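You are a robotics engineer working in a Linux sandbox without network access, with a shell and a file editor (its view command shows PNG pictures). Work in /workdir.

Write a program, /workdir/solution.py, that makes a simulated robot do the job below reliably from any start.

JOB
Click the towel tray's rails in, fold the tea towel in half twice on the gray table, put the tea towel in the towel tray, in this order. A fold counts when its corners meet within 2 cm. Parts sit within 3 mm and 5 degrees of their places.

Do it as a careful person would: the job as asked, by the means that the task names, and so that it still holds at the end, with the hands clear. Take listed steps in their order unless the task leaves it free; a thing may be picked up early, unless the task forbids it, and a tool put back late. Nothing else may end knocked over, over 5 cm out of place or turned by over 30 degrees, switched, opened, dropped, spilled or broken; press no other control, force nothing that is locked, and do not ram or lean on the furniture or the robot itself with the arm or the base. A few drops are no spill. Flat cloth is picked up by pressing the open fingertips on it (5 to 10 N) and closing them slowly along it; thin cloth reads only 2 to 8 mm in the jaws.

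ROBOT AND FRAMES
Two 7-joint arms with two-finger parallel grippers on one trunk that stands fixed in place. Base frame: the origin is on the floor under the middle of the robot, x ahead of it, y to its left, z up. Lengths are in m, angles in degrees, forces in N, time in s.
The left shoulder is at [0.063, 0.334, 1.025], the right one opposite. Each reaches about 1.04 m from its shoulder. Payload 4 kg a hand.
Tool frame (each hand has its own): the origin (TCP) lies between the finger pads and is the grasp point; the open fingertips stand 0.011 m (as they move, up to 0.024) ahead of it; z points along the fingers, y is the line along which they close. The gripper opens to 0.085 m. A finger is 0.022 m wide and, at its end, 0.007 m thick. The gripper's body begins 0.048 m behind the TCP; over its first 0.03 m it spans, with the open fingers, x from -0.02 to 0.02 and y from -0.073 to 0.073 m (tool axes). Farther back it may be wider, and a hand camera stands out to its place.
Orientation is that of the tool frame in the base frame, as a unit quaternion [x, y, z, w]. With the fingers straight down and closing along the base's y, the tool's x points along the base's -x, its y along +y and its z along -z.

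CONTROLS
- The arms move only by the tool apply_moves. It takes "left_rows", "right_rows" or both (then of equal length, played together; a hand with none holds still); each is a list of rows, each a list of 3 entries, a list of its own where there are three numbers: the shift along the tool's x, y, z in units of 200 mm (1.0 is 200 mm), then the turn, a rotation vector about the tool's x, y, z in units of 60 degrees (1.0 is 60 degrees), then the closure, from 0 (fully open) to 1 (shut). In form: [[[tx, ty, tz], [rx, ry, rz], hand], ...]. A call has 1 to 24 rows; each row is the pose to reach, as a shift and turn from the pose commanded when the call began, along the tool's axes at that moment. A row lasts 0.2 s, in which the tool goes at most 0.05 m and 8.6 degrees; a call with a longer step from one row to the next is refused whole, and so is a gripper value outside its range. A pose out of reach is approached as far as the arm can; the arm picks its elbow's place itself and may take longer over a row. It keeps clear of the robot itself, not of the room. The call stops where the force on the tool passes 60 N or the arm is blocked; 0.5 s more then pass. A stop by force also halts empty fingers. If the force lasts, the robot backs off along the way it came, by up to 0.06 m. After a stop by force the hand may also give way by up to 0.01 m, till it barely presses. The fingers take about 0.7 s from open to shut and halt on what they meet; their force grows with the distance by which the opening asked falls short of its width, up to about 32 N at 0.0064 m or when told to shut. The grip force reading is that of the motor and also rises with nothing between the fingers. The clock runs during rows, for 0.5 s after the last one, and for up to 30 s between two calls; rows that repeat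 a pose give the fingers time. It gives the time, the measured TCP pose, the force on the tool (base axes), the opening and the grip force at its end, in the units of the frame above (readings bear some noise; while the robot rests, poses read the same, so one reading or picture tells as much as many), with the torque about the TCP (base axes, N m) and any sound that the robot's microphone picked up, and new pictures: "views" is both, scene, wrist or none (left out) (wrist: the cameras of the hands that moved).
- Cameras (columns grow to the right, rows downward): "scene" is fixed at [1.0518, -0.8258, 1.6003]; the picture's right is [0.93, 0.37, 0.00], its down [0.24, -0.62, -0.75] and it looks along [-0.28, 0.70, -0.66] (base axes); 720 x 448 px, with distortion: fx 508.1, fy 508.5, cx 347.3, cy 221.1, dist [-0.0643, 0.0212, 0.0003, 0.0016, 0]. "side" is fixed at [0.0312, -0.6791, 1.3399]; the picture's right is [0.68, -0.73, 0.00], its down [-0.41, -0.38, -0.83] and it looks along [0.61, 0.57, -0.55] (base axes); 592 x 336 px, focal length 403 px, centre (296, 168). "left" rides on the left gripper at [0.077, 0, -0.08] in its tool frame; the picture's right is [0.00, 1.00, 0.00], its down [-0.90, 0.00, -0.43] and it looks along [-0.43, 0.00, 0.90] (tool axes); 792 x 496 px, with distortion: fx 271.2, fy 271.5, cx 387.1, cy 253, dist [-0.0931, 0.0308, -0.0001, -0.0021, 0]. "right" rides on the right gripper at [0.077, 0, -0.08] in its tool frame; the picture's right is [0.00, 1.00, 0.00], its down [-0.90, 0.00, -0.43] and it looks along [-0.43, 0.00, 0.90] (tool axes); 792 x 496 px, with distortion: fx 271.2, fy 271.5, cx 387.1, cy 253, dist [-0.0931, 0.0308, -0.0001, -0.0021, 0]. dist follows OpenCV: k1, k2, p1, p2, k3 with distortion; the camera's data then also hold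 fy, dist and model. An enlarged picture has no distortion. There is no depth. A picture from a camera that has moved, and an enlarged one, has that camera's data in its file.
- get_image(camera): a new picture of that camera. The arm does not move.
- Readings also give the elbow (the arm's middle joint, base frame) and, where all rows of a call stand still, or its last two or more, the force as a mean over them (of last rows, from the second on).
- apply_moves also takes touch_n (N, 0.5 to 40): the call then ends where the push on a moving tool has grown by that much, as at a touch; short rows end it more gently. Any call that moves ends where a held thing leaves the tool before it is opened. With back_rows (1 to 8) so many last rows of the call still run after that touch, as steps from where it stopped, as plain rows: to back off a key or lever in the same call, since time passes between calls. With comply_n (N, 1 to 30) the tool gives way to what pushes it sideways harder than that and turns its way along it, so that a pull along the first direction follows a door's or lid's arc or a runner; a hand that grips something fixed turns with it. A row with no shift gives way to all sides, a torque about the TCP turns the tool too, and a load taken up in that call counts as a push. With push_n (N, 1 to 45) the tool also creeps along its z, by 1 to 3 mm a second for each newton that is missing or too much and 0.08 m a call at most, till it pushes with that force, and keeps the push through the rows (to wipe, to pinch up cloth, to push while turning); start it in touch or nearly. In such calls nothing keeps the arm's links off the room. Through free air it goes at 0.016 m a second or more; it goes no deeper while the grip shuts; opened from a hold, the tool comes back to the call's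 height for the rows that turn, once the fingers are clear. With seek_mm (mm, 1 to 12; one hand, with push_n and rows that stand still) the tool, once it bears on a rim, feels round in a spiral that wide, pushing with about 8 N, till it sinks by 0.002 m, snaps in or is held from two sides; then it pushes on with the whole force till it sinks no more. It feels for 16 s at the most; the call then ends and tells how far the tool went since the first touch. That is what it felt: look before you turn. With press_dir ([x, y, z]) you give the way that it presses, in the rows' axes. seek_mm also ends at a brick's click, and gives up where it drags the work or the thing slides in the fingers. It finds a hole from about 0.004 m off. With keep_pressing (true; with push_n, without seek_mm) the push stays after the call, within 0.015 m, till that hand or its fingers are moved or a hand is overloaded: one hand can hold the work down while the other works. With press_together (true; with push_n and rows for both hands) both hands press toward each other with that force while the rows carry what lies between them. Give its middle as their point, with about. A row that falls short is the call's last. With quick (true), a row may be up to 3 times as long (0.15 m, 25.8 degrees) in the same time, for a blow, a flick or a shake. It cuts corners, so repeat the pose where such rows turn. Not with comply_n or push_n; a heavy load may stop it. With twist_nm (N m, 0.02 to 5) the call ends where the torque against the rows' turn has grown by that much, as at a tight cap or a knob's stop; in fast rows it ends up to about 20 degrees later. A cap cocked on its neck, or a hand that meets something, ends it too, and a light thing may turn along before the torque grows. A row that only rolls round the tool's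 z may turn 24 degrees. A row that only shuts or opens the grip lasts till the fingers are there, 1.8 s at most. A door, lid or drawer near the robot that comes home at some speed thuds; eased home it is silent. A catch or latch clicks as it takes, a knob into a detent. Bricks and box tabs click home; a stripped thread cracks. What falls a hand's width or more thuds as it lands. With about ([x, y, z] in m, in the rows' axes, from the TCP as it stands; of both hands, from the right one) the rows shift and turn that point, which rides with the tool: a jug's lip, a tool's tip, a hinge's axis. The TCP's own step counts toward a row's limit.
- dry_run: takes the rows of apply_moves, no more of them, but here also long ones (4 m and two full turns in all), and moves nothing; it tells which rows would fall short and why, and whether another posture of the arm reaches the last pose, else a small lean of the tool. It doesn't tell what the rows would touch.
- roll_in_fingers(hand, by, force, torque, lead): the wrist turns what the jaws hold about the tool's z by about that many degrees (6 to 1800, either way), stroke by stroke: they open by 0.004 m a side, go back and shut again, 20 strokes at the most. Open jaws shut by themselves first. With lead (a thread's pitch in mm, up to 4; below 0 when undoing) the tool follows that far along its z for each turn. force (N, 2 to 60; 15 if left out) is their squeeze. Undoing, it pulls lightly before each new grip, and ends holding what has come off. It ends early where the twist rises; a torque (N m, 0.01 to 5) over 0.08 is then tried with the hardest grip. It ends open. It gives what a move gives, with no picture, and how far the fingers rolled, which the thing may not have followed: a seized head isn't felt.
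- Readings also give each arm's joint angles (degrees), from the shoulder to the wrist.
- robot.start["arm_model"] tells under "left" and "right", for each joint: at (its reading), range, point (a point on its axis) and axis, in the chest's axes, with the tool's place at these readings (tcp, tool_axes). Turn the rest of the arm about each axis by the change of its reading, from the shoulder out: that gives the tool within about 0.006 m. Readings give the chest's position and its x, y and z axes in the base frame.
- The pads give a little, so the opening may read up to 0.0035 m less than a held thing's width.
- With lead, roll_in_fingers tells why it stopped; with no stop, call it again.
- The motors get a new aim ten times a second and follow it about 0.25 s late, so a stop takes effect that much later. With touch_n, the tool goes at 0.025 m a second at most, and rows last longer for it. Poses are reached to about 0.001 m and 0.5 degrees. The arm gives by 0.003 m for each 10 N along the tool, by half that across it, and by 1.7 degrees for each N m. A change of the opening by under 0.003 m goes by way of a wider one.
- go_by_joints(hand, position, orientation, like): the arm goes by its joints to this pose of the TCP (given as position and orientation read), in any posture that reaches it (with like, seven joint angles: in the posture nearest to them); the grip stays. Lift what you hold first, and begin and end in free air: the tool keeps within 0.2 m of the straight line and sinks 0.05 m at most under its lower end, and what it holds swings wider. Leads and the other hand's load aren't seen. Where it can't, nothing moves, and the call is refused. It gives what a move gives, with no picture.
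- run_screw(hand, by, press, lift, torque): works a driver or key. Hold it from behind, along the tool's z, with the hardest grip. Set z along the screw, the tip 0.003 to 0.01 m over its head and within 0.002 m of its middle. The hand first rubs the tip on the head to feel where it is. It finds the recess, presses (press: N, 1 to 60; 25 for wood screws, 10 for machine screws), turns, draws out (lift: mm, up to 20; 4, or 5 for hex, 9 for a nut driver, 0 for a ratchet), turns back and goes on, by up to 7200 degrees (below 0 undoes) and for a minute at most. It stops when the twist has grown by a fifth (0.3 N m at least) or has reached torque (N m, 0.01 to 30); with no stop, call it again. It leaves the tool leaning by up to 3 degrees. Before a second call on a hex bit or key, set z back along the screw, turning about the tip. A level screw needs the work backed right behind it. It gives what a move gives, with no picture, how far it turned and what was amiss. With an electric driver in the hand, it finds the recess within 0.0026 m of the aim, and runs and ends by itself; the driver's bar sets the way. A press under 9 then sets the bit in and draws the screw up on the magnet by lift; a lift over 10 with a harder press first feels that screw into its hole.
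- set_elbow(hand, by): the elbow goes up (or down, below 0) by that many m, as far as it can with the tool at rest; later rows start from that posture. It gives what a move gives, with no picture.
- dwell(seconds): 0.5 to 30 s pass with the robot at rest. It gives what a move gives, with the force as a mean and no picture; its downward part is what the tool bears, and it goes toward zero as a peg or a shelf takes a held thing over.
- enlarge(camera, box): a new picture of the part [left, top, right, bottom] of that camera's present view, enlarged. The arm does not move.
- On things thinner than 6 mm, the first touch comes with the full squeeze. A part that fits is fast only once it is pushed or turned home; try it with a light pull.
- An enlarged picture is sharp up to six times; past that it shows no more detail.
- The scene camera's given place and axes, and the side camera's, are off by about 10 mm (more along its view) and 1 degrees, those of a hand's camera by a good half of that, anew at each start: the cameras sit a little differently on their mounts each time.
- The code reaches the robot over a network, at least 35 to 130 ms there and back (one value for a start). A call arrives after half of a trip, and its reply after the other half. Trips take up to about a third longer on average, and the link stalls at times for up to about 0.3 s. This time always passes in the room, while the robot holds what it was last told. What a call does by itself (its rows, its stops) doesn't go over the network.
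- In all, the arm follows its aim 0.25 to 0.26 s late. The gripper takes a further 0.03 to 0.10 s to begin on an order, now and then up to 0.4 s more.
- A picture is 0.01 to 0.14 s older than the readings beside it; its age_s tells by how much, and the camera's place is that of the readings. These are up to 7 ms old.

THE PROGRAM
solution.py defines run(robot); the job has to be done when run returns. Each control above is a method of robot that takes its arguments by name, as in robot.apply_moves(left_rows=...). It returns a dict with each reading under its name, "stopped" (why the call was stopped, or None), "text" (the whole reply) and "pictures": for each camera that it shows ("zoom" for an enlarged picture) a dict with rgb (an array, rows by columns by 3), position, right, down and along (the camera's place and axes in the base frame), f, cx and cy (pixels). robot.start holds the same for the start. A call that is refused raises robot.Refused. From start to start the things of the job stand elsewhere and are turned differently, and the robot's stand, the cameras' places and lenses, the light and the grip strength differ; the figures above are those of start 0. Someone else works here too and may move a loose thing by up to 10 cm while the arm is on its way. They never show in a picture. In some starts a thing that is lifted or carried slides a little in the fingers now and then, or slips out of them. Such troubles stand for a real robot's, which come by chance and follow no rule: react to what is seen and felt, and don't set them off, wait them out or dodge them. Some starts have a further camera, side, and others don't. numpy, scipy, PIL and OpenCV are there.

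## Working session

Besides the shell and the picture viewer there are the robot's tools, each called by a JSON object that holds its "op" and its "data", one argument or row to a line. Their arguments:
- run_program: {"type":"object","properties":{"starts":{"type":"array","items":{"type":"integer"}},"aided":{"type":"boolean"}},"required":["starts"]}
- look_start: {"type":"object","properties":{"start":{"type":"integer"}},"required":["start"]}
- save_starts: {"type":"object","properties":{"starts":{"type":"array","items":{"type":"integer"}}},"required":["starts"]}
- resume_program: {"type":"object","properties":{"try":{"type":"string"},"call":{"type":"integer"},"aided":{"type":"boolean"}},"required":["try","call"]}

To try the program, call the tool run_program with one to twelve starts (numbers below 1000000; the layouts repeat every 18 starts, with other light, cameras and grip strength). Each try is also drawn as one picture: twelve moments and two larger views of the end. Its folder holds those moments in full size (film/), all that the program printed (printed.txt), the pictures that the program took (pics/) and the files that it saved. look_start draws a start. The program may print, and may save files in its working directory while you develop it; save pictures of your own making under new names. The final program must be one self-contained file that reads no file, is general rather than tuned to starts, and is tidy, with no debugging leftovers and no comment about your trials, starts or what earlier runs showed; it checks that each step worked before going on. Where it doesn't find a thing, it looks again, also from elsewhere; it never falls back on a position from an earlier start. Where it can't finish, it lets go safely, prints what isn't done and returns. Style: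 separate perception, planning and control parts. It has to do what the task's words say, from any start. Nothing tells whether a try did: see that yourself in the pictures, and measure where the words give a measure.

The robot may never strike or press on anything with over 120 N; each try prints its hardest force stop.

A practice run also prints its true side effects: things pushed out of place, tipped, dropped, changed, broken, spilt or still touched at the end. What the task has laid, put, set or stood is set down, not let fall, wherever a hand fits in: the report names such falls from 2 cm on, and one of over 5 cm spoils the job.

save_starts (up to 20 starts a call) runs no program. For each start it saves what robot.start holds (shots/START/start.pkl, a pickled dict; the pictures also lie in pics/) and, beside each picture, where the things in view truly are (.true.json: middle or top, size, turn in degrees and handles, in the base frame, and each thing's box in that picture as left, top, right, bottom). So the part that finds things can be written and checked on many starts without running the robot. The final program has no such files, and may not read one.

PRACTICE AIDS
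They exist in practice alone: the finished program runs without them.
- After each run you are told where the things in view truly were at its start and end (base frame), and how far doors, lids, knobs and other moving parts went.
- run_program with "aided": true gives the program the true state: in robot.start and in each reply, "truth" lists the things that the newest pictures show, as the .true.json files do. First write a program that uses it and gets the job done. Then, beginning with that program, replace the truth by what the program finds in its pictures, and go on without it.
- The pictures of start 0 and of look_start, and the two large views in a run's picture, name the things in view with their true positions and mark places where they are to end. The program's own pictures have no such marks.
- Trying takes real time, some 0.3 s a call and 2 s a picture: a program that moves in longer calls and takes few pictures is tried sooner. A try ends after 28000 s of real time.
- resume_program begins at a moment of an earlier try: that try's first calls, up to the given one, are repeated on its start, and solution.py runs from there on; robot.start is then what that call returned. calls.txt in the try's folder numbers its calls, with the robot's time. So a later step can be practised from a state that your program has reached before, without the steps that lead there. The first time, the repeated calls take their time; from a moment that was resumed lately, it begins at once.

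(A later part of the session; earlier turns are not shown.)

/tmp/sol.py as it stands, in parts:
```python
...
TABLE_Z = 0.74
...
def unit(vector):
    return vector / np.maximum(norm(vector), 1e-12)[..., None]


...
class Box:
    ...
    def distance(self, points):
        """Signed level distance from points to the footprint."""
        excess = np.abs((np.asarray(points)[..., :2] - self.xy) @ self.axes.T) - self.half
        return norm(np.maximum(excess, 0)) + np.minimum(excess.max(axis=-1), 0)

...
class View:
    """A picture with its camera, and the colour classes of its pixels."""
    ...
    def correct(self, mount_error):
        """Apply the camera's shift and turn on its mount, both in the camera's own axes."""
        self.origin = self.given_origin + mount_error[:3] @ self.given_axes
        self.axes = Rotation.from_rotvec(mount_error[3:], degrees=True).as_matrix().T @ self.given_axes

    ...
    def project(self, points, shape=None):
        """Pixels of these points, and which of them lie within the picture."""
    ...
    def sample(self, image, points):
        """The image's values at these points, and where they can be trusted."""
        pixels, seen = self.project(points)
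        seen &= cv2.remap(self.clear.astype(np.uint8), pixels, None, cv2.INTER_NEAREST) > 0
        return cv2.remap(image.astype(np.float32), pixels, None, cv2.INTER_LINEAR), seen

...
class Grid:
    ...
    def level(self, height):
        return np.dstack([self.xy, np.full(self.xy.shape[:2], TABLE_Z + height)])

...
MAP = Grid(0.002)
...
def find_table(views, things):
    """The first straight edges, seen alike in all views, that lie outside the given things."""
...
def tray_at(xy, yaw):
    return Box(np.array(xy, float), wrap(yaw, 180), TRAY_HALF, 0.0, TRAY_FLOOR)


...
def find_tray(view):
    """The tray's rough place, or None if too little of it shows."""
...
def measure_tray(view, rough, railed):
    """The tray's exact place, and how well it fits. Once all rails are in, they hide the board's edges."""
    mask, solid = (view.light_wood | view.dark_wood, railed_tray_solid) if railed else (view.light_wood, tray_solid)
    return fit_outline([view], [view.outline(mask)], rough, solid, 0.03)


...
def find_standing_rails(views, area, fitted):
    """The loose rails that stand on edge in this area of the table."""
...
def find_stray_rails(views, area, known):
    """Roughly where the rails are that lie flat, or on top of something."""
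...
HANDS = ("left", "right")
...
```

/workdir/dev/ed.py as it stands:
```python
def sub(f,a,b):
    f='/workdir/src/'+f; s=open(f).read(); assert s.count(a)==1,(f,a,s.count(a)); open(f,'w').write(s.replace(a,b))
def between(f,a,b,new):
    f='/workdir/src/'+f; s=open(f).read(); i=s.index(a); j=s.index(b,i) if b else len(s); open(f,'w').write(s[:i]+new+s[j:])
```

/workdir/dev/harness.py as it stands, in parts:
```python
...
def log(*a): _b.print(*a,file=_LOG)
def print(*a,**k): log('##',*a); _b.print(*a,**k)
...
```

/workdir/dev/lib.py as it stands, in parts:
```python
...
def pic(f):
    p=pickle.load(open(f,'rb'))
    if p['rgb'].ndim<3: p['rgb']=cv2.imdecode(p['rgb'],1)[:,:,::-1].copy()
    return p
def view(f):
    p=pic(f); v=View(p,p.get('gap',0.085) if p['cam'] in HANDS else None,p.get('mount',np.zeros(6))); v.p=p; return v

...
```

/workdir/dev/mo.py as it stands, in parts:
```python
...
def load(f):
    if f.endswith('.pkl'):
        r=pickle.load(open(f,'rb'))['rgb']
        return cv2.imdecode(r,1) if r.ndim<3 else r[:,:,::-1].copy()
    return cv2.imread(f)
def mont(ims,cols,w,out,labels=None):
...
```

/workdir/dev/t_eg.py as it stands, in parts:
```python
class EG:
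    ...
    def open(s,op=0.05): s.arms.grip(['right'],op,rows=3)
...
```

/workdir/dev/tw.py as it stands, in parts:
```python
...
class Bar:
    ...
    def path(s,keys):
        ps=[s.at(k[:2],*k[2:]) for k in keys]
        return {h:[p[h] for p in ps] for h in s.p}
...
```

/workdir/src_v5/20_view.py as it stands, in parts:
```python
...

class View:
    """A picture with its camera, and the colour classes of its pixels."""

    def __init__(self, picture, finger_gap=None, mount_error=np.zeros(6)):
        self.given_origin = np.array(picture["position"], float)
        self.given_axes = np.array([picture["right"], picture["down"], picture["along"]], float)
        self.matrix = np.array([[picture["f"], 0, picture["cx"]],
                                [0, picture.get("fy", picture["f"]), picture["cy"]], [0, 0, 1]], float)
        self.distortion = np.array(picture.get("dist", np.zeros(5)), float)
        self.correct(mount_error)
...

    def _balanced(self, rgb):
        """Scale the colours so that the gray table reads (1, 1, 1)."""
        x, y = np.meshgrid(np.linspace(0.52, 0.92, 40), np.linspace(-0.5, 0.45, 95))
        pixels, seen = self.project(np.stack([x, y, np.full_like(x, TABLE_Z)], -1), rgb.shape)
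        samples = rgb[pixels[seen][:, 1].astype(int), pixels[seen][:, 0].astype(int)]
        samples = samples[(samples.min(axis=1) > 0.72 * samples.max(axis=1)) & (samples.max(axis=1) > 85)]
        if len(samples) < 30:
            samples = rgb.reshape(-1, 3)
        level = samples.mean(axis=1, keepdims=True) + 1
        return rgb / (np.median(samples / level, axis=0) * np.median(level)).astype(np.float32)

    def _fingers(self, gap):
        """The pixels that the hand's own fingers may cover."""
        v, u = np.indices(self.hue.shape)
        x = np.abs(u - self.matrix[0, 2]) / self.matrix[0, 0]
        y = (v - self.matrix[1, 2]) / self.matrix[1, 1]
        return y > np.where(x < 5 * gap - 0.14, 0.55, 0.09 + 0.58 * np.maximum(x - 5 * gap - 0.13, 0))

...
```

{"op": "save_starts", "data": {
  "starts": [1000,1001,1002,1003,1004,1005,1006,1007,1008,1009,1010,1011,1012,1013,1014,1015,1016,1017,1018,1019]
}}

```text
shots/1000: start.pkl, pics/000_scene.true.json, pics/000_right.true.json, pics/000_left.true.json, pics/000_side.true.json
shots/1001: start.pkl, pics/000_scene.true.json, pics/000_right.true.json, pics/000_left.true.json, pics/000_side.true.json
shots/1002: start.pkl, pics/000_scene.true.json, pics/000_right.true.json, pics/000_left.true.json, pics/000_side.true.json
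shots/1003: start.pkl, pics/000_scene.true.json, pics/000_right.true.json, pics/000_left.true.json, pics/000_side.true.json
shots/1004: start.pkl, pics/000_scene.true.json, pics/000_right.true.json, pics/000_left.true.json, pics/000_side.true.json
shots/1005: start.pkl, pics/000_scene.true.json, pics/000_right.true.json, pics/000_left.true.json, pics/000_side.true.json
shots/1006: start.pkl, pics/000_scene.true.json, pics/000_right.true.json, pics/000_left.true.json, pics/000_side.true.json
shots/1007: start.pkl, pics/000_scene.true.json, pics/000_right.true.json, pics/000_left.true.json, pics/000_side.true.json
shots/1008: start.pkl, pics/000_scene.true.json, pics/000_right.true.json, pics/000_left.true.json, pics/000_side.true.json
shots/1009: start.pkl, pics/000_scene.true.json, pics/000_right.true.json, pics/000_left.true.json, pics/000_side.true.json
shots/1010: start.pkl, pics/000_scene.true.json, pics/000_right.true.json, pics/000_left.true.json, pics/000_side.true.json
shots/1011: start.pkl, pics/000_scene.true.json, pics/000_right.true.json, pics/000_left.true.json, pics/000_side.true.json
shots/1012: start.pkl, pics/000_scene.true.json, pics/000_right.true.json, pics/000_left.true.json, pics/000_side.true.json
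shots/1013: start.pkl, pics/000_scene.true.json, pics/000_right.true.json, pics/000_left.true.json, pics/000_side.true.json
shots/1014: start.pkl, pics/000_scene.true.json, pics/000_right.true.json, pics/000_left.true.json, pics/000_side.true.json
shots/1015: start.pkl, pics/000_scene.true.json, pics/000_right.true.json, pics/000_left.true.json, pics/000_side.true.json
shots/1016: start.pkl, pics/000_scene.true.json, pics/000_right.true.json, pics/000_left.true.json, pics/000_side.true.json
shots/1017: start.pkl, pics/000_scene.true.json, pics/000_right.true.json, pics/000_left.true.json, pics/000_side.true.json
shots/1018: start.pkl, pics/000_scene.true.json, pics/000_right.true.json, pics/000_left.true.json, pics/000_side.true.json
shots/1019: start.pkl, pics/000_scene.true.json, pics/000_right.true.json, pics/000_left.true.json, pics/000_side.true.json
```

{"op": "save_starts", "data": {
  "starts": [1020,1021,1022,1023,1024,1025,1026,1027,1028,1029,1030,1031,1032,1033,1034,1035,1036,1037,1038,1039]
}}

```text
shots/1020: start.pkl, pics/000_scene.true.json, pics/000_right.true.json, pics/000_left.true.json, pics/000_side.true.json
shots/1021: start.pkl, pics/000_scene.true.json, pics/000_right.true.json, pics/000_left.true.json, pics/000_side.true.json
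shots/1022: start.pkl, pics/000_scene.true.json, pics/000_right.true.json, pics/000_left.true.json, pics/000_side.true.json
shots/1023: start.pkl, pics/000_scene.true.json, pics/000_right.true.json, pics/000_left.true.json, pics/000_side.true.json
shots/1024: start.pkl, pics/000_scene.true.json, pics/000_right.true.json, pics/000_left.true.json, pics/000_side.true.json
shots/1025: start.pkl, pics/000_scene.true.json, pics/000_right.true.json, pics/000_left.true.json, pics/000_side.true.json
shots/1026: start.pkl, pics/000_scene.true.json, pics/000_right.true.json, pics/000_left.true.json, pics/000_side.true.json
shots/1027: start.pkl, pics/000_scene.true.json, pics/000_right.true.json, pics/000_left.true.json, pics/000_side.true.json
shots/1028: start.pkl, pics/000_scene.true.json, pics/000_right.true.json, pics/000_left.true.json, pics/000_side.true.json
shots/1029: start.pkl, pics/000_scene.true.json, pics/000_right.true.json, pics/000_left.true.json, pics/000_side.true.json
shots/1030: start.pkl, pics/000_scene.true.json, pics/000_right.true.json, pics/000_left.true.json, pics/000_side.true.json
shots/1031: start.pkl, pics/000_scene.true.json, pics/000_right.true.json, pics/000_left.true.json, pics/000_side.true.json
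shots/1032: start.pkl, pics/000_scene.true.json, pics/000_right.true.json, pics/000_left.true.json, pics/000_side.true.json
shots/1033: start.pkl, pics/000_scene.true.json, pics/000_right.true.json, pics/000_left.true.json, pics/000_side.true.json
shots/1034: start.pkl, pics/000_scene.true.json, pics/000_right.true.json, pics/000_left.true.json, pics/000_side.true.json
shots/1035: start.pkl, pics/000_scene.true.json, pics/000_right.true.json, pics/000_left.true.json, pics/000_side.true.json
shots/1036: start.pkl, pics/000_scene.true.json, pics/000_right.true.json, pics/000_left.true.json, pics/000_side.true.json
shots/1037: start.pkl, pics/000_scene.true.json, pics/000_right.true.json, pics/000_left.true.json, pics/000_side.true.json
shots/1038: start.pkl, pics/000_scene.true.json, pics/000_right.true.json, pics/000_left.true.json, pics/000_side.true.json
shots/1039: start.pkl, pics/000_scene.true.json, pics/000_right.true.json, pics/000_left.true.json, pics/000_side.true.json
```

{"op": "save_starts", "data": {
  "starts": [1040,1041,1042,1043,1044,1045,1046,1047,1048,1049,1050,1051,1052,1053,1054,1055,1056,1057,1058,1059]
}}

```text
shots/1040: start.pkl, pics/000_scene.true.json, pics/000_right.true.json, pics/000_left.true.json, pics/000_side.true.json
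shots/1041: start.pkl, pics/000_scene.true.json, pics/000_right.true.json, pics/000_left.true.json, pics/000_side.true.json
shots/1042: start.pkl, pics/000_scene.true.json, pics/000_right.true.json, pics/000_left.true.json, pics/000_side.true.json
shots/1043: start.pkl, pics/000_scene.true.json, pics/000_right.true.json, pics/000_left.true.json, pics/000_side.true.json
shots/1044: start.pkl, pics/000_scene.true.json, pics/000_right.true.json, pics/000_left.true.json, pics/000_side.true.json
shots/1045: start.pkl, pics/000_scene.true.json, pics/000_right.true.json, pics/000_left.true.json, pics/000_side.true.json
shots/1046: start.pkl, pics/000_scene.true.json, pics/000_right.true.json, pics/000_left.true.json, pics/000_side.true.json
shots/1047: start.pkl, pics/000_scene.true.json, pics/000_right.true.json, pics/000_left.true.json, pics/000_side.true.json
shots/1048: start.pkl, pics/000_scene.true.json, pics/000_right.true.json, pics/000_left.true.json, pics/000_side.true.json
shots/1049: start.pkl, pics/000_scene.true.json, pics/000_right.true.json, pics/000_left.true.json, pics/000_side.true.json
shots/1050: start.pkl, pics/000_scene.true.json, pics/000_right.true.json, pics/000_left.true.json, pics/000_side.true.json
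shots/1051: start.pkl, pics/000_scene.true.json, pics/000_right.true.json, pics/000_left.true.json, pics/000_side.true.json
shots/1052: start.pkl, pics/000_scene.true.json, pics/000_right.true.json, pics/000_left.true.json, pics/000_side.true.json
shots/1053: start.pkl, pics/000_scene.true.json, pics/000_right.true.json, pics/000_left.true.json, pics/000_side.true.json
shots/1054: start.pkl, pics/000_scene.true.json, pics/000_right.true.json, pics/000_left.true.json, pics/000_side.true.json
shots/1055: start.pkl, pics/000_scene.true.json, pics/000_right.true.json, pics/000_left.true.json, pics/000_side.true.json
shots/1056: start.pkl, pics/000_scene.true.json, pics/000_right.true.json, pics/000_left.true.json, pics/000_side.true.json
shots/1057: start.pkl, pics/000_scene.true.json, pics/000_right.true.json, pics/000_left.true.json, pics/000_side.true.json
shots/1058: start.pkl, pics/000_scene.true.json, pics/000_right.true.json, pics/000_left.true.json, pics/000_side.true.json
shots/1059: start.pkl, pics/000_scene.true.json, pics/000_right.true.json, pics/000_left.true.json, pics/000_side.true.json
```

{"op": "save_starts", "data": {
  "starts": [1060,1061,1062,1063,1064,1065,1066,1067,1068,1069,1070,1071,1072,1073,1074,1075,1076,1077,1078,26]
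}}

```text
shots/1060: start.pkl, pics/000_scene.true.json, pics/000_right.true.json, pics/000_left.true.json, pics/000_side.true.json
shots/1061: start.pkl, pics/000_scene.true.json, pics/000_right.true.json, pics/000_left.true.json, pics/000_side.true.json
shots/1062: start.pkl, pics/000_scene.true.json, pics/000_right.true.json, pics/000_left.true.json, pics/000_side.true.json
shots/1063: start.pkl, pics/000_scene.true.json, pics/000_right.true.json, pics/000_left.true.json, pics/000_side.true.json
shots/1064: start.pkl, pics/000_scene.true.json, pics/000_right.true.json, pics/000_left.true.json, pics/000_side.true.json
shots/1065: start.pkl, pics/000_scene.true.json, pics/000_right.true.json, pics/000_left.true.json, pics/000_side.true.json
shots/1066: start.pkl, pics/000_scene.true.json, pics/000_right.true.json, pics/000_left.true.json, pics/000_side.true.json
shots/1067: start.pkl, pics/000_scene.true.json, pics/000_right.true.json, pics/000_left.true.json, pics/000_side.true.json
shots/1068: start.pkl, pics/000_scene.true.json, pics/000_right.true.json, pics/000_left.true.json, pics/000_side.true.json
shots/1069: start.pkl, pics/000_scene.true.json, pics/000_right.true.json, pics/000_left.true.json, pics/000_side.true.json
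shots/1070: start.pkl, pics/000_scene.true.json, pics/000_right.true.json, pics/000_left.true.json, pics/000_side.true.json
shots/1071: start.pkl, pics/000_scene.true.json, pics/000_right.true.json, pics/000_left.true.json, pics/000_side.true.json
shots/1072: start.pkl, pics/000_scene.true.json, pics/000_right.true.json, pics/000_left.true.json, pics/000_side.true.json
shots/1073: start.pkl, pics/000_scene.true.json, pics/000_right.true.json, pics/000_left.true.json, pics/000_side.true.json
shots/1074: start.pkl, pics/000_scene.true.json, pics/000_right.true.json, pics/000_left.true.json, pics/000_side.true.json
shots/1075: start.pkl, pics/000_scene.true.json, pics/000_right.true.json, pics/000_left.true.json, pics/000_side.true.json
shots/1076: start.pkl, pics/000_scene.true.json, pics/000_right.true.json, pics/000_left.true.json, pics/000_side.true.json
shots/1077: start.pkl, pics/000_scene.true.json, pics/000_right.true.json, pics/000_left.true.json, pics/000_side.true.json
shots/1078: start.pkl, pics/000_scene.true.json, pics/000_right.true.json, pics/000_left.true.json, pics/000_side.true.json
shots/26: start.pkl, pics/000_scene.true.json, pics/000_right.true.json, pics/000_left.true.json, pics/000_side.true.json
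```

```bash
cd /workdir; cat > /tmp/a.py <<'E'
import sys; sys.path.insert(0,'/workdir/dev')
from lib import *
rows=[]
for d in sorted(glob.glob('/workdir/shots/*')):
    s=pickle.load(open(d+'/start.pkl','rb'))
    for cam in ('left','right','scene'):
        p=s['pictures'][cam]; v=View(p,0.085 if cam in HANDS else None); rgb=np.asarray(p['rgb'],np.float32)
        x, y = np.meshgrid(np.linspace(0.52, 0.92, 40), np.linspace(-0.5, 0.45, 95))
        c,seen=v.sample(rgb,np.stack([x,y,np.full_like(x,TABLE_Z)],-1)); c=c[seen]
        m=np.median(c,axis=0)
        rows.append((d.split('/')[-1],cam,m,(c>=252).any(axis=1).mean(),m.min()/m.max(),len(c)))
pickle.dump(rows,open('/tmp/rows.pkl','wb'))
print(len(rows))
for r in sorted(rows,key=lambda r:-r[3])[:25]: print(r[0],r[1],r[2],round(r[3],2),round(r[4],2),r[5])
print()
for r in sorted(rows,key=lambda r:r[4])[:25]: print(r[0],r[1],r[2],round(r[3],2),round(r[4],2),r[5])
print()
for r in sorted(rows,key=lambda r:r[2].max())[:8]: print(r[0],r[1],r[2],round(r[3],2),round(r[4],2),r[5])
E
python /tmp/a.py
```

```text
294
26 left [254.619 199.713 148.555] 0.76 0.58 1997
1058 right [254.578 254.263 251.268] 0.76 0.99 2500
1012 right [254.088 253.906 242.094] 0.62 0.95 2431
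1022 right [254.152 249.072 234.188] 0.61 0.92 2131
17 right [254.029 240.796 200.69 ] 0.59 0.79 2502
1062 right [253.594 241.887 222.547] 0.56 0.88 2441
1051 right [254.031 247.22  231.918] 0.55 0.91 2003
1040 right [250.071 233.156 213.898] 0.45 0.86 2093
16 right [246.767 222.031 196.871] 0.41 0.8 2150
1014 left [247.344 207.508 179.527] 0.4 0.73 2605
1034 left [239.062 226.188 208.008] 0.32 0.87 1891
1046 right [237.131 216.144 191.723] 0.31 0.81 2436
7 right [231.312 211.152 188.124] 0.24 0.81 2361
8 right [240.613 212.    185.136] 0.23 0.77 2524
1026 right [234.972 209.586 184.168] 0.22 0.78 2144
1061 left [234.813 206.976 184.589] 0.21 0.79 2618
12 right [238.678 216.119 195.562] 0.21 0.82 2377
1064 left [225.396 214.182 208.332] 0.21 0.92 2158
1010 right [234.944 224.847 215.097] 0.19 0.92 2320
12 scene [230.882 210.927 185.016] 0.19 0.8 3800
1074 left [230.65  200.742 172.844] 0.17 0.75 2539
1017 left [224.73  202.784 182.353] 0.15 0.81 2124
1004 right [232.551 224.949 216.652] 0.13 0.93 2200
1013 left [235.594 211.754 193.75 ] 0.13 0.82 2587
1075 right [230.517 218.253 206.453] 0.13 0.9 1928

26 left [254.619 199.713 148.555] 0.76 0.58 1997
1034 scene [197.859 186.011 126.77 ] 0.0 0.64 3800
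1021 scene [196.675 160.635 128.116] 0.0 0.65 3800
1039 scene [186.406 169.694 122.631] 0.0 0.66 3800
1008 scene [185.328 166.926 122.349] 0.0 0.66 3800
15 left [193.126 170.062 128.   ] 0.0 0.66 2599
15 scene [162.383 147.75  107.844] 0.0 0.66 3800
0 scene [175.685 157.09  117.775] 0.0 0.67 3774
1065 scene [133.603 121.845  89.96 ] 0.0 0.67 3800
16 scene [184.418 163.185 125.87 ] 0.0 0.68 3800
1036 left [204.637 173.402 140.517] 0.0 0.69 2393
1072 left [212.262 181.91  147.973] 0.0 0.7 2255
4 right [219.482 184.488 153.34 ] 0.11 0.7 2175
13 scene [229.125 193.424 160.18 ] 0.08 0.7 3800
1057 scene [157.915 146.118 111.567] 0.0 0.71 3800
1036 scene [152.359 134.566 107.696] 0.0 0.71 3800
1035 right [191.344 162.003 135.395] 0.0 0.71 2611
1072 right [201.018 171.    142.48 ] 0.0 0.71 2287
1065 right [155.242 137.365 111.   ] 0.0 0.72 2338
1027 scene [191.605 166.294 137.279] 0.0 0.72 3800
1077 left [193.234 173.093 139.156] 0.0 0.72 2403
1062 scene [189.406 168.629 136.539] 0.0 0.72 3800
1035 scene [182.062 161.641 131.253] 0.0 0.72 3800
1020 scene [185.164 167.427 133.527] 0.0 0.72 3800
1066 scene [201.832 179.331 145.57 ] 0.0 0.72 3800

1029 scene [114.672 111.521  91.861] 0.0 0.8 3800
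1037 right [130.354 125.352 106.274] 0.0 0.82 2440
1065 scene [133.603 121.845  89.96 ] 0.0 0.67 3800
1038 scene [134.027 126.183 100.719] 0.0 0.75 3800
1068 scene [135.678 128.645 106.507] 0.0 0.78 3800
1073 scene [136.088 130.515 108.686] 0.0 0.8 3800
1018 scene [138.321 126.146 101.388] 0.0 0.73 3800
2 scene [140.195 129.24  105.188] 0.0 0.75 3800
```

```bash
cd /workdir; cat > /tmp/a.py <<'E'
import sys; sys.path.insert(0,'/workdir/dev')
from lib import *
ims=[];names=[]
for n,cam in ((26,'left'),(1058,'right'),(1012,'right'),(1022,'right'),(17,'right'),(1062,'right'),(1051,'right'),(1014,'left'),(1034,'left')):
    s=pickle.load(open(f'/workdir/shots/{n}/start.pkl','rb')); ims.append(np.asarray(s['pictures'][cam]['rgb'])[:,:,::-1].copy()); names.append(f'{n} {cam}')
mo.mont(ims,3,560,'/workdir/v/m.png',names)
# clipping in the program's own views
import collections
res={}
for d in sorted(glob.glob('/workdir/runs/0[6-9]*_start*')):
    st=int(d.split('start')[1]); fs=sorted(glob.glob(d+'/p*.pkl'))
    if st in res or len(fs)<40: continue
    o={'left':[],'right':[]}
    for f in fs[:60:2]:
        p=pic(f)
        if p['cam'] in o: o[p['cam']].append((p['rgb'][:280]>=251).mean(axis=(0,1)))
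    res[st]={k:np.max(v,axis=0) for k,v in o.items() if v}
for st,r in sorted(res.items(),key=lambda kv:-max(v[0] for v in kv[1].values()))[:14]: print(st,{k:v.round(2).tolist() for k,v in r.items()})
print(len(res))
E
python /tmp/a.py
```

```text
26 {'left': [0.83, 0.0, 0.0], 'right': [0.05, 0.0, 0.0]}
39 {'left': [0.61, 0.51, 0.1], 'right': [0.02, 0.0, 0.0]}
8 {'left': [0.11, 0.08, 0.02], 'right': [0.52, 0.15, 0.08]}
47 {'left': [0.31, 0.03, 0.0], 'right': [0.44, 0.24, 0.06]}
17 {'left': [0.05, 0.02, 0.0], 'right': [0.44, 0.26, 0.06]}
25 {'left': [0.0, 0.0, 0.0], 'right': [0.43, 0.04, 0.0]}
29 {'left': [0.23, 0.09, 0.0], 'right': [0.4, 0.02, 0.0]}
16 {'left': [0.01, 0.0, 0.0], 'right': [0.39, 0.16, 0.02]}
12 {'left': [0.05, 0.03, 0.0], 'right': [0.38, 0.07, 0.03]}
7 {'left': [0.0, 0.01, 0.01], 'right': [0.37, 0.29, 0.07]}
19 {'left': [0.0, 0.0, 0.0], 'right': [0.33, 0.06, 0.04]}
15 {'left': [0.32, 0.12, 0.01], 'right': [0.04, 0.01, 0.0]}
5 {'left': [0.29, 0.24, 0.04], 'right': [0.16, 0.06, 0.02]}
38 {'left': [0.0, 0.01, 0.0], 'right': [0.28, 0.09, 0.04]}
40
```

View /workdir/v/m.png

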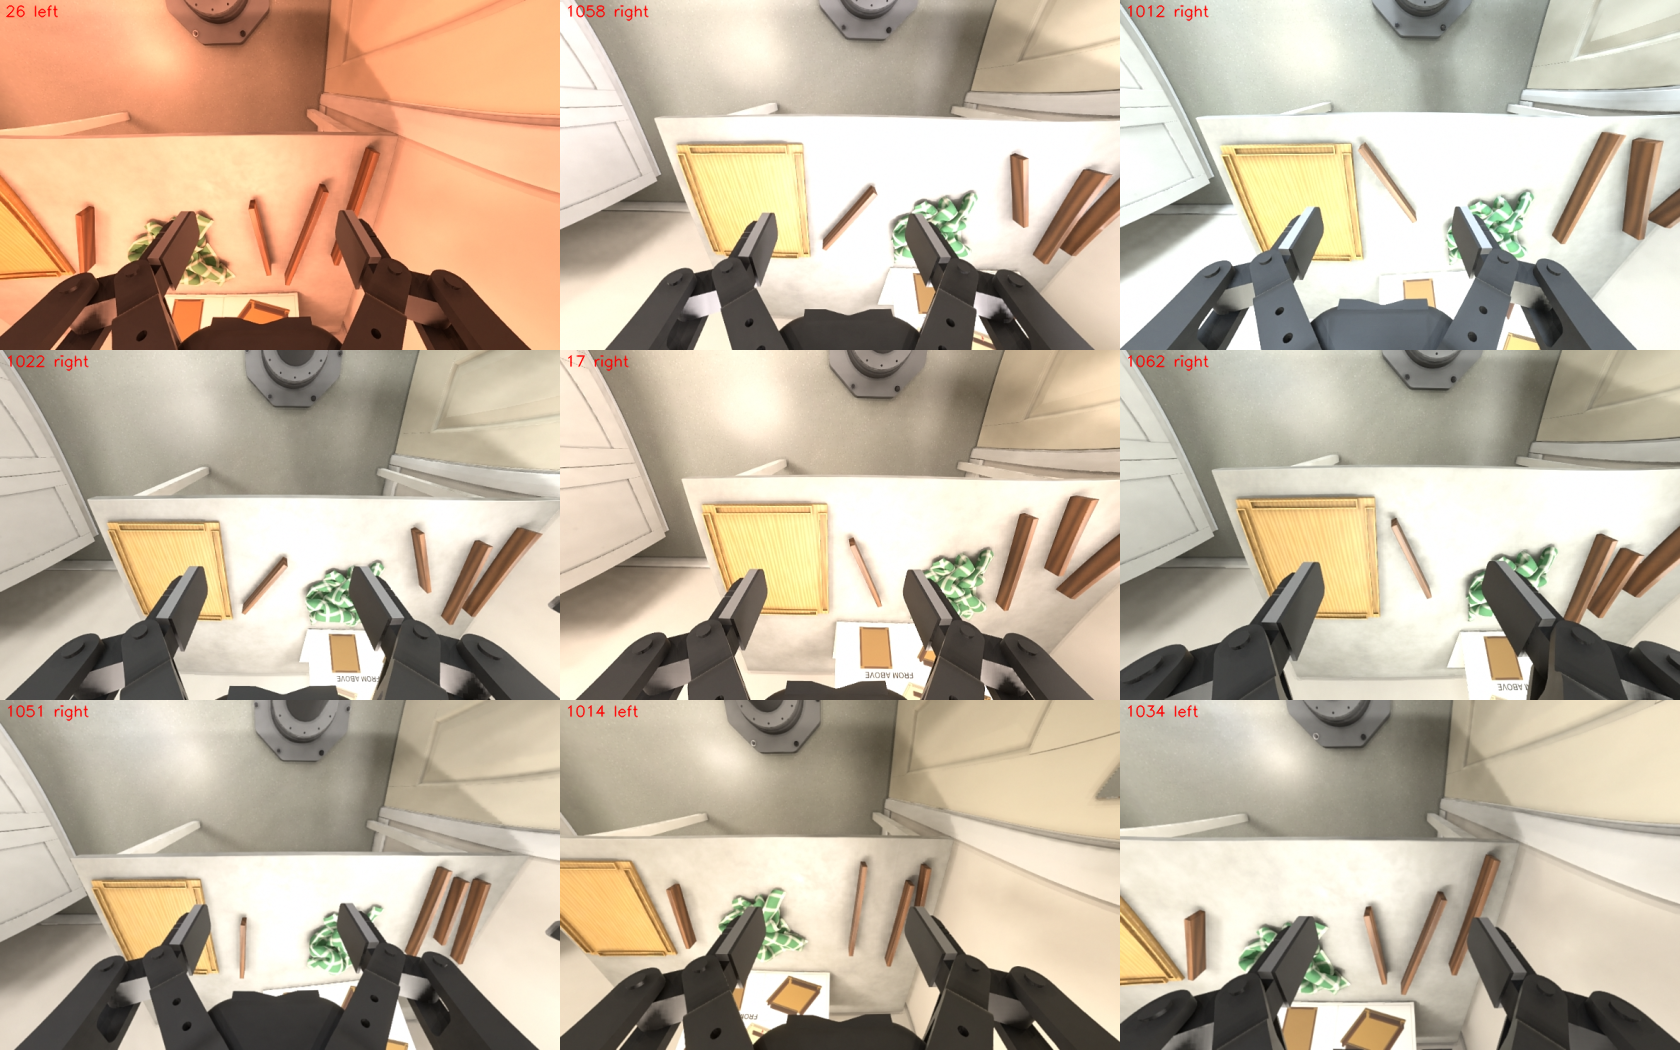

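```bash
cd /workdir; cat > /tmp/a.py <<'E'
import sys; sys.path.insert(0,'/workdir/dev')
from lib import *
def tab(v,rgb):
    x, y = np.meshgrid(np.linspace(0.52, 0.92, 40), np.linspace(-0.5, 0.45, 95))
    pixels, seen = v.project(np.stack([x, y, np.full_like(x, TABLE_Z)], -1), rgb.shape)
    return rgb[pixels[seen][:, 1].astype(int), pixels[seen][:, 0].astype(int)]
def old(v,rgb):
    s=tab(v,rgb); s=s[(s.min(axis=1) > 0.72 * s.max(axis=1)) & (s.max(axis=1) > 85)]
    if len(s)<30: s=rgb.reshape(-1,3)
    l=s.mean(axis=1,keepdims=True)+1
    return np.median(s/l,axis=0)
seen=set(); out=[]
for d in sorted(glob.glob('/workdir/runs/0[6-9]*_start*'))[::-1]:
    st=int(d.split('start')[1]); fs=sorted(glob.glob(d+'/p*.pkl'))
    if st in seen or len(fs)<40: continue
    seen.add(st); o={'left':[],'right':[]}
    for f in fs[:100:3]:
        p=pic(f)
        if p['cam'] not in o: continue
        v=View.__new__(View)
        v.given_origin = np.array(p["position"], float); v.given_axes = np.array([p["right"], p["down"], p["along"]], float)
        v.matrix = np.array([[p["f"], 0, p["cx"]],[0, p.get("fy", p["f"]), p["cy"]], [0, 0, 1]], float); v.distortion = np.array(p.get("dist", np.zeros(5)), float); v.correct(np.zeros(6))
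        rgb=np.asarray(p['rgb'],np.float32)
        b=rgb[-30:,200:-200].reshape(-1,3); fc=np.median(b/(b.mean(axis=1,keepdims=True)+1e-3),axis=0)
        oc=old(v,rgb)
        o[p['cam']].append([fc[0]/fc[1],fc[2]/fc[1],oc[0]/oc[1],oc[2]/oc[1],np.median(b)])
    for k,a in o.items():
        a=np.array(a); m=np.median(a,axis=0); out.append(m)
        if st in (26,15,4,39,8,9,11,23,29,25): print(st,k,m.round(2),'sd',a.std(axis=0).round(3),'ratio',(m[2:4]/m[:2]).round(3))
out=np.array(out); r=out[:,2:4]/out[:,:2]; print(r.mean(0),r.std(0),r.min(0),r.max(0))
E
python /tmp/a.py
```

```text
9 left [ 1.02  0.93  1.01  0.96 48.  ] sd [0.007 0.016 0.006 0.006 5.852] ratio [0.99  1.033]
9 right [ 1.04  0.89  1.02  0.92 52.  ] sd [0.012 0.016 0.003 0.004 8.564] ratio [0.975 1.032]
29 left [ 1.09  0.9   1.08  0.9  78.  ] sd [0.006 0.007 0.001 0.002 7.352] ratio [0.989 0.999]
29 right [ 1.11  0.89  1.07  0.92 65.  ] sd [ 0.025  0.019  0.023  0.015 16.237] ratio [0.963 1.024]
26 left [ 1.65  0.72  1.48  0.74 62.  ] sd [0.009 0.007 0.083 0.005 4.892] ratio [0.896 1.016]
26 right [  1.07   0.93   1.09   0.91 142.  ] sd [ 0.014  0.012  0.002  0.003 12.456] ratio [1.021 0.98 ]
25 left [ 1.    0.96  1.04  0.89 62.5 ] sd [ 0.017  0.039  0.002  0.003 13.677] ratio [1.036 0.928]
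25 right [  1.03   0.89   1.05   0.89 144.  ] sd [ 0.026  0.035  0.004  0.004 36.837] ratio [1.021 0.994]
23 left [ 1.04  0.93  1.04  0.94 99.  ] sd [ 0.003  0.017  0.002  0.002 18.246] ratio [1.004 1.009]
23 right [ 1.07  0.91  1.05  0.92 63.  ] sd [0.007 0.008 0.003 0.002 5.335] ratio [0.985 1.012]
11 left [ 1.06  0.9   1.04  0.91 63.  ] sd [0.008 0.01  0.003 0.003 7.315] ratio [0.984 1.01 ]
11 right [  1.     0.95   1.02   0.93 154.  ] sd [ 0.013  0.011  0.022  0.019 32.846] ratio [1.027 0.979]
8 left [ 1.07  0.89  1.05  0.91 52.  ] sd [0.007 0.007 0.002 0.002 5.28 ] ratio [0.98  1.024]
8 right [ 1.14  0.85  1.1   0.88 68.  ] sd [0.018 0.018 0.014 0.01  7.954] ratio [0.963 1.033]
4 left [ 1.13  0.87  1.11  0.89 66.5 ] sd [0.01  0.004 0.003 0.002 6.756] ratio [0.977 1.015]
4 right [  1.13   0.86   1.15   0.87 146.  ] sd [ 0.012  0.007  0.003  0.002 31.377] ratio [1.015 1.003]
15 left [ 1.15  0.85  1.12  0.87 67.5 ] sd [0.004 0.009 0.004 0.003 8.439] ratio [0.976 1.019]
15 right [  1.08   0.89   1.11   0.88 177.  ] sd [ 0.024  0.011  0.002  0.001 20.782] ratio [1.026 0.992]
39 left [ 1.06  0.91  1.03  0.91 91.5 ] sd [0.008 0.006 0.009 0.005 9.012] ratio [0.976 1.   ]
39 right [  1.06   0.89   1.09   0.89 155.  ] sd [ 0.023  0.01   0.001  0.003 13.468] ratio [1.026 1.001]
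[0.99  1.007] [0.021 0.019] [0.896 0.928] [1.038 1.037]
```

```bash
cd /workdir; cp -r src src_v6; PYTHONPATH=dev python3 - <<'E'
from ed import *
between('20_view.py','    def _balanced(self, rgb):','    def _fingers(self, gap):','''    def _balanced(self, rgb):
        """Scale the colours so that the gray table reads (1, 1, 1). Nothing here is bluer than gray."""
        coarse = cv2.resize(rgb, (96, 60), interpolation=cv2.INTER_AREA)
        tints = unit(coarse[(coarse.max(axis=2) < CLIPPED - 10) & (coarse.max(axis=2) > 25)])
        cast = np.median(tints[tints[:, 2] >= np.percentile(tints[:, 2], 80)], axis=0)
        pixels, seen = self.project(MAP.level(0.0)[60:260:5, 100:575:5], rgb.shape)
        samples = rgb[pixels[seen][:, 1].astype(int), pixels[seen][:, 0].astype(int)]
        rough = without_cast(samples, cast)
        gray = samples[(rough.min(axis=1) > 0.8 * rough.max(axis=1)) & (samples.max(axis=1) > 85)]
        if np.sum(gray.max(axis=1) < CLIPPED) > 100:
            cast = np.median(unit(gray[gray.max(axis=1) < CLIPPED]), axis=0)
        return without_cast(rgb, cast) / np.median(without_cast(gray if len(gray) > 30 else coarse, cast).mean(axis=-1))

''')
sub('20_view.py','''class View:
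''','''CLIPPED = 249


def without_cast(rgb, cast):
    """Colours as in white light. A clipped channel is at least as bright as the others."""
    colour = rgb / cast
    return np.where(rgb < CLIPPED, colour, colour.max(axis=-1, keepdims=True))


class View:
''')
E
sed -n 1,60p src/20_view.py | grep -n "_fingers\|_balanced"; cat dev/ed.py
cat > /tmp/a.py <<'E'
import sys; sys.path.insert(0,'/workdir/dev')
from lib import *
ims=[];names=[]
for r,ns in (('095_start26',(4,19,21,32,34,36,38)),):
    for n in ns:
        t=time.time(); v=view(glob.glob(f'/workdir/runs/{r}/p{n:03d}_*.pkl')[0]); print(time.time()-t,v.colour.dtype)
        im=np.clip(v.colour*170,0,255).astype(np.uint8)[:,:,::-1].copy()
        m=v.dark_wood; e=m&~ndimage.binary_erosion(m); im[e]=(255,0,0)
        m=v.light_wood; e=m&~ndimage.binary_erosion(m); im[e]=(0,0,255)
        ims.append(im); names.append(f'{r}:{n}')
mo.mont(ims,3,620,'/workdir/v/m.png',names)
E
python /tmp/a.py
```

```text
24:        self.colour = self._balanced(np.asarray(picture["rgb"], np.float32))
27:        self.clear = np.ones(self.hue.shape, bool) if finger_gap is None else ~self._fingers(finger_gap)
34:    def _balanced(self, rgb):
47:    def _fingers(self, gap):
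def sub(f,a,b):
    f='/workdir/src/'+f; s=open(f).read(); assert s.count(a)==1,(f,a,s.count(a)); open(f,'w').write(s.replace(a,b))
def between(f,a,b,new):
    f='/workdir/src/'+f; s=open(f).read(); i=s.index(a); j=s.index(b,i) if b else len(s); open(f,'w').write(s[:i]+new+s[j:])
0.0544886589050293 float32
0.061687469482421875 float32
0.05814933776855469 float32
0.052340030670166016 float32
0.05323195457458496 float32
0.05321049690246582 float32
0.054006099700927734 float32
```

View /workdir/v/m.png

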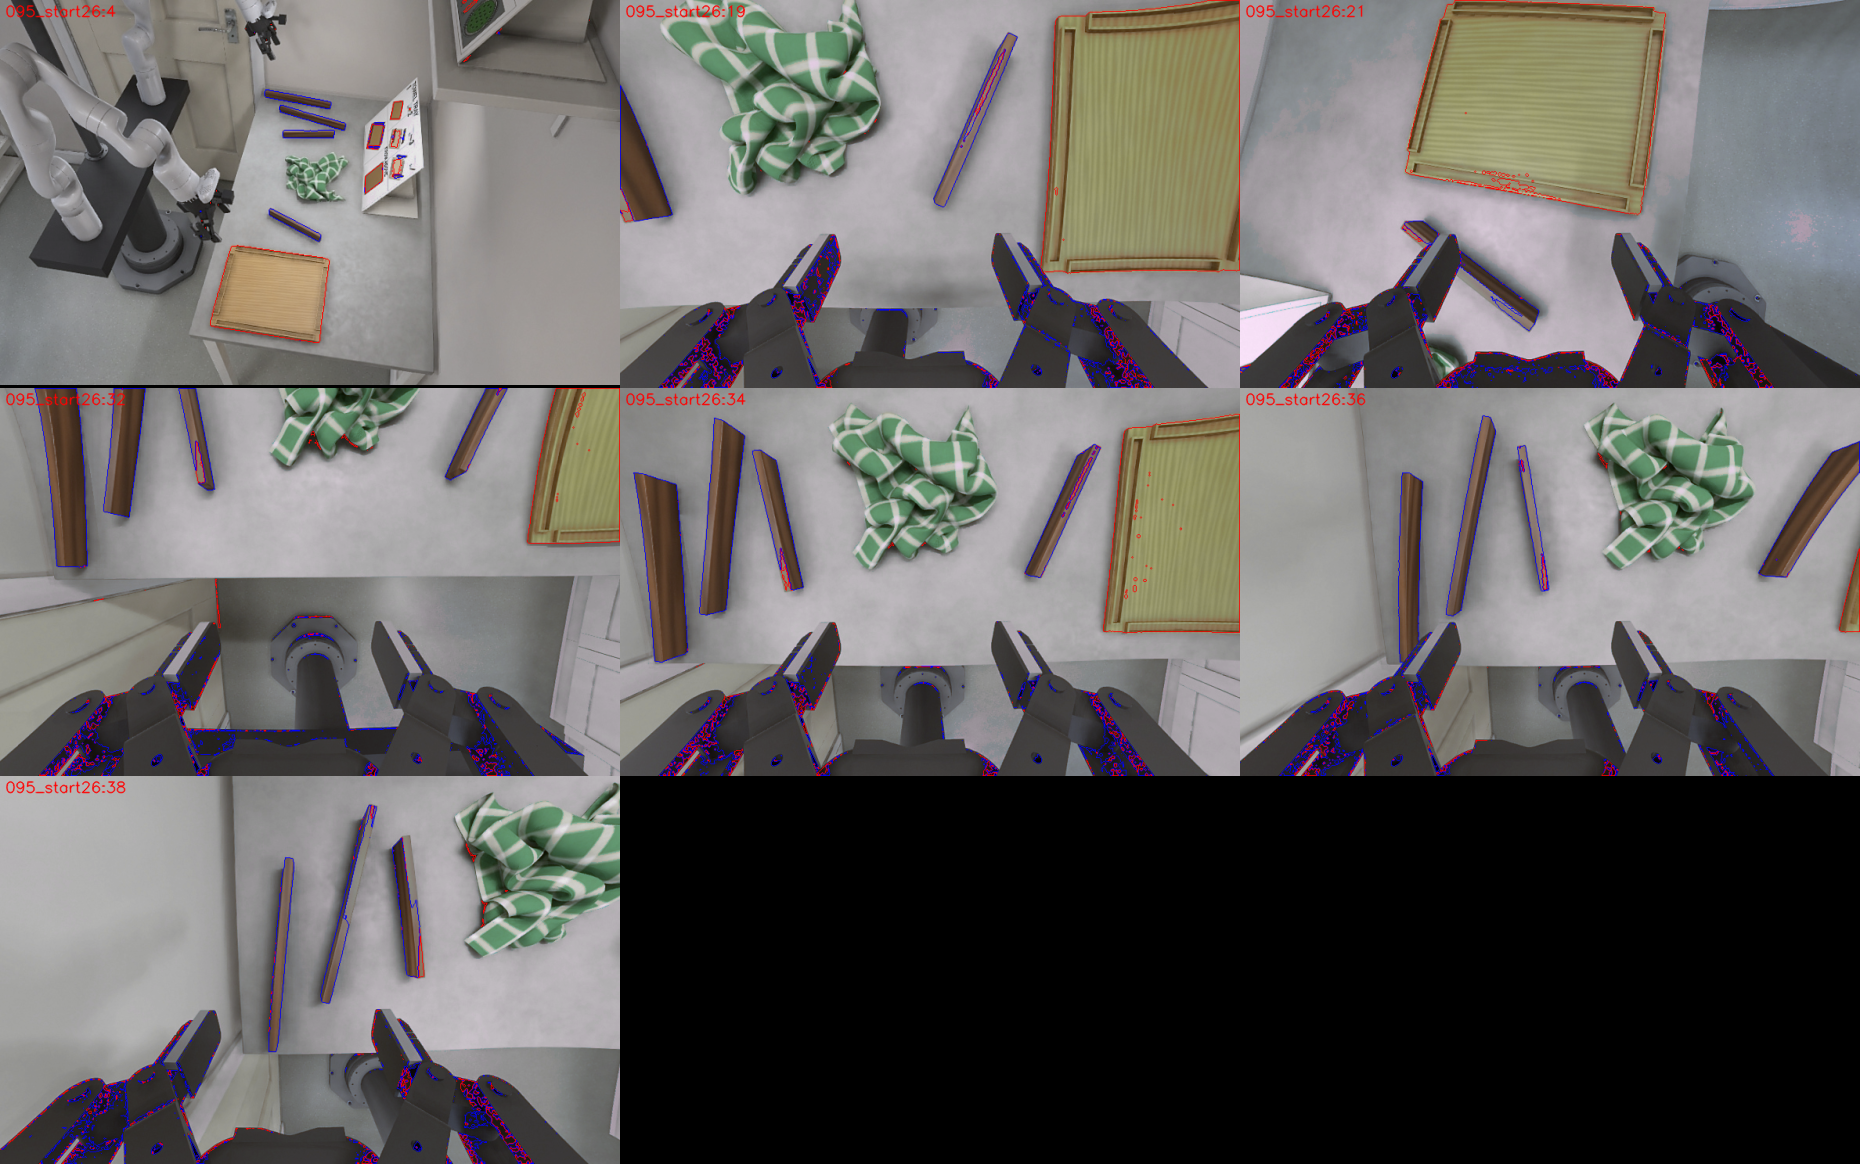

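```bash
cd /workdir; cat src_v6/*.py > /tmp/sol6.py; cat > /tmp/a.py <<'E'
import sys; sys.path.insert(0,'/workdir/dev')
from lib import *
import sol6,re
def v6(f):
    p=pic(f); return sol6.View(p,p.get('gap',0.085) if p['cam'] in HANDS else None,p.get('mount',np.zeros(6)))
seen=set()
for d in sorted(glob.glob('/workdir/runs/0[6-9]*_start*'))[::-1]:
    st=int(d.split('start')[1])
    if st in seen or st not in (26,39,8,47,17,25,29,16,12,7,15,5,4): continue
    L=open(d+'/log.txt').read().split('\n'); idx=[i for i,l in enumerate(L) if l.startswith('SURVEY')]
    if not idx: continue
    seen.add(st)
    ns=[int(l.split()[0]) for l in L[:idx[0]] if 'get_image' in l][-6:]
    fs=[glob.glob(f'{d}/p{n:03d}_*.pkl')[0] for n in ns]
    m=re.search(r'tray \[ *(\S+) +(\S+) *\]',L[idx[0]]); tray=tray_at([float(m[1]),float(m[2])],0)
    for name,mk,S in (('old',v6,sol6),('new',view,sol)):
        vs=[mk(f) for f in fs]
        rails=S.find_standing_rails(vs,(MAP.xy[...,0]<0.93)&(tray.distance(MAP.xy)>0),[])
        t=S.find_table(vs,rails+[tray]); sr=S.find_stray_rails(vs,t.area,rails)
        tr,q=S.measure_tray(vs[0],S.find_tray(vs[0]),False)
        print(st,name,round(t.front,3),round(t.left-tray.xy[1],3),(tr.xy*1000).round(1),round(q,2),*[f"({r.xy[0]:.3f},{r.xy[1]:.3f},{r.yaw:.0f},{r.length})" for r in sorted(rails,key=lambda r:r.xy[1])],len(sr))
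E
python /tmp/a.py
```

```text
29 old 0.496 0.918 [ 709.6 -449.8] 1.0 (0.735,-0.241,-22,0.2) (0.690,0.143,3,0.28) (0.659,0.256,-11,0.2) (0.761,0.393,-15,0.28) 0
29 new 0.496 0.918 [ 709.6 -449.8] 1.0 (0.735,-0.241,-22,0.2) (0.690,0.143,3,0.28) (0.659,0.256,-11,0.2) (0.761,0.393,-15,0.28) 0
26 old 0.496 0.745 [ 710.8 -449.4] 1.0 (0.741,-0.210,-23,0.2) (0.730,0.211,9,0.2) 1
26 new 0.496 0.745 [ 710.8 -449.4] 1.0 (0.731,0.211,9,0.2) 2
25 old 0.498 0.918 [ 709.9 -448.4] 1.0 (0.761,-0.228,-5,0.2) (0.662,0.259,1,0.28) (0.650,0.323,6,0.2) (0.693,0.396,12,0.28) 0
25 new 0.498 0.918 [ 709.9 -448.4] 1.0 (0.761,-0.228,-5,0.2) (0.662,0.259,1,0.28) (0.650,0.323,6,0.2) (0.693,0.396,12,0.28) 0
8 old 0.498 0.917 [ 710.7 -448.7] 1.0 (0.741,-0.209,-23,0.2) (0.729,0.209,9,0.2) (0.730,0.302,-13,0.28) (0.657,0.400,-6,0.28) 0
8 new 0.496 0.917 [ 710.6 -449. ] 1.0 (0.741,-0.209,-23,0.2) (0.729,0.209,9,0.2) (0.730,0.302,-13,0.28) (0.657,0.400,-6,0.28) 0
7 old 0.494 0.918 [ 709.2 -450.5] 1.0 (0.760,-0.230,-5,0.2) (0.661,0.258,1,0.28) (0.649,0.322,6,0.2) (0.692,0.395,12,0.28) 0
7 new 0.494 0.918 [ 709.2 -450.5] 1.0 (0.760,-0.230,-5,0.2) (0.661,0.258,1,0.28) (0.649,0.322,6,0.2) (0.692,0.395,12,0.28) 0
5 old 0.496 0.886 [ 709.8 -350. ] 1.0 (0.728,-0.108,-35,0.2) (0.745,0.316,42,0.2) (0.640,0.454,-9,0.28) (0.740,0.506,1,0.28) 0
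5 new 0.496 0.886 [ 709.8 -350. ] 1.0 (0.728,-0.108,-35,0.2) (0.745,0.316,42,0.2) (0.640,0.454,-9,0.28) (0.740,0.506,1,0.28) 0
4 old 0.494 0.919 [ 709.4 -350.6] 1.0 (0.635,-0.139,33,0.2) (0.662,0.304,-0,0.28) (0.662,0.439,26,0.28) (0.673,0.543,-9,0.2) 0
4 new 0.494 0.919 [ 709.4 -350.6] 1.0 (0.635,-0.139,33,0.2) (0.662,0.304,-0,0.28) (0.662,0.439,26,0.28) (0.672,0.543,-9,0.2) 0
17 old 0.496 0.822 [ 709.1 -350.5] 1.0 (0.723,-0.122,24,0.2) (0.706,0.256,10,0.28) (0.625,0.347,12,0.2) (0.663,0.470,-13,0.28) 0
17 new 0.496 0.822 [ 709.1 -350.5] 1.0 (0.723,-0.122,24,0.2) (0.706,0.256,10,0.28) (0.625,0.347,12,0.2) (0.663,0.470,-13,0.28) 0
15 old 0.496 0.839 [ 710.7 -400.7] 1.0 (0.719,-0.182,30,0.2) (0.656,0.217,-24,0.2) (0.762,0.351,5,0.28) (0.678,0.436,-10,0.28) 0
15 new 0.496 0.839 [ 710.7 -400.7] 1.0 (0.719,-0.182,30,0.2) (0.656,0.217,-24,0.2) (0.762,0.351,5,0.28) (0.678,0.436,-10,0.28) 0
16 old 0.498 0.927 [ 710.8 -350.7] 1.0 (0.716,-0.060,-12,0.2) (0.707,0.293,2,0.28) (0.699,0.332,4,0.2) (0.715,0.478,-13,0.28) 0
16 new 0.498 0.927 [ 710.8 -350.7] 1.0 (0.716,-0.060,-12,0.2) (0.707,0.293,2,0.28) (0.699,0.332,4,0.2) (0.715,0.478,-13,0.28) 0
12 old 0.496 0.926 [ 710.6 -399.9] 1.0 (0.661,-0.104,61,0.2) (0.751,0.248,-13,0.2) (0.663,0.322,-10,0.28) (0.660,0.385,5,0.28) 0
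12 new 0.496 0.926 [ 710.6 -399.9] 1.0 (0.661,-0.104,61,0.2) (0.751,0.248,-13,0.2) (0.663,0.322,-10,0.28) (0.660,0.385,5,0.28) 0
47 old 0.496 0.918 [ 710.2 -449.9] 1.0 (0.735,-0.241,-22,0.2) (0.689,0.142,3,0.28) (0.659,0.254,-11,0.2) (0.761,0.391,-15,0.28) 0
47 new 0.496 0.918 [ 710.2 -449.9] 1.0 (0.735,-0.241,-22,0.2) (0.689,0.142,3,0.28) (0.659,0.254,-11,0.2) (0.761,0.391,-15,0.28) 0
39 old 0.498 0.917 [ 711.2 -450.7] 1.0 (0.664,-0.142,-12,0.2) (0.649,0.167,-28,0.2) (0.680,0.348,15,0.28) (0.653,0.450,-2,0.28) 0
39 new 0.498 0.917 [ 711.2 -450.7] 1.0 (0.664,-0.142,-12,0.2) (0.649,0.167,-28,0.2) (0.680,0.349,15,0.28) (0.653,0.450,-2,0.28) 0
```

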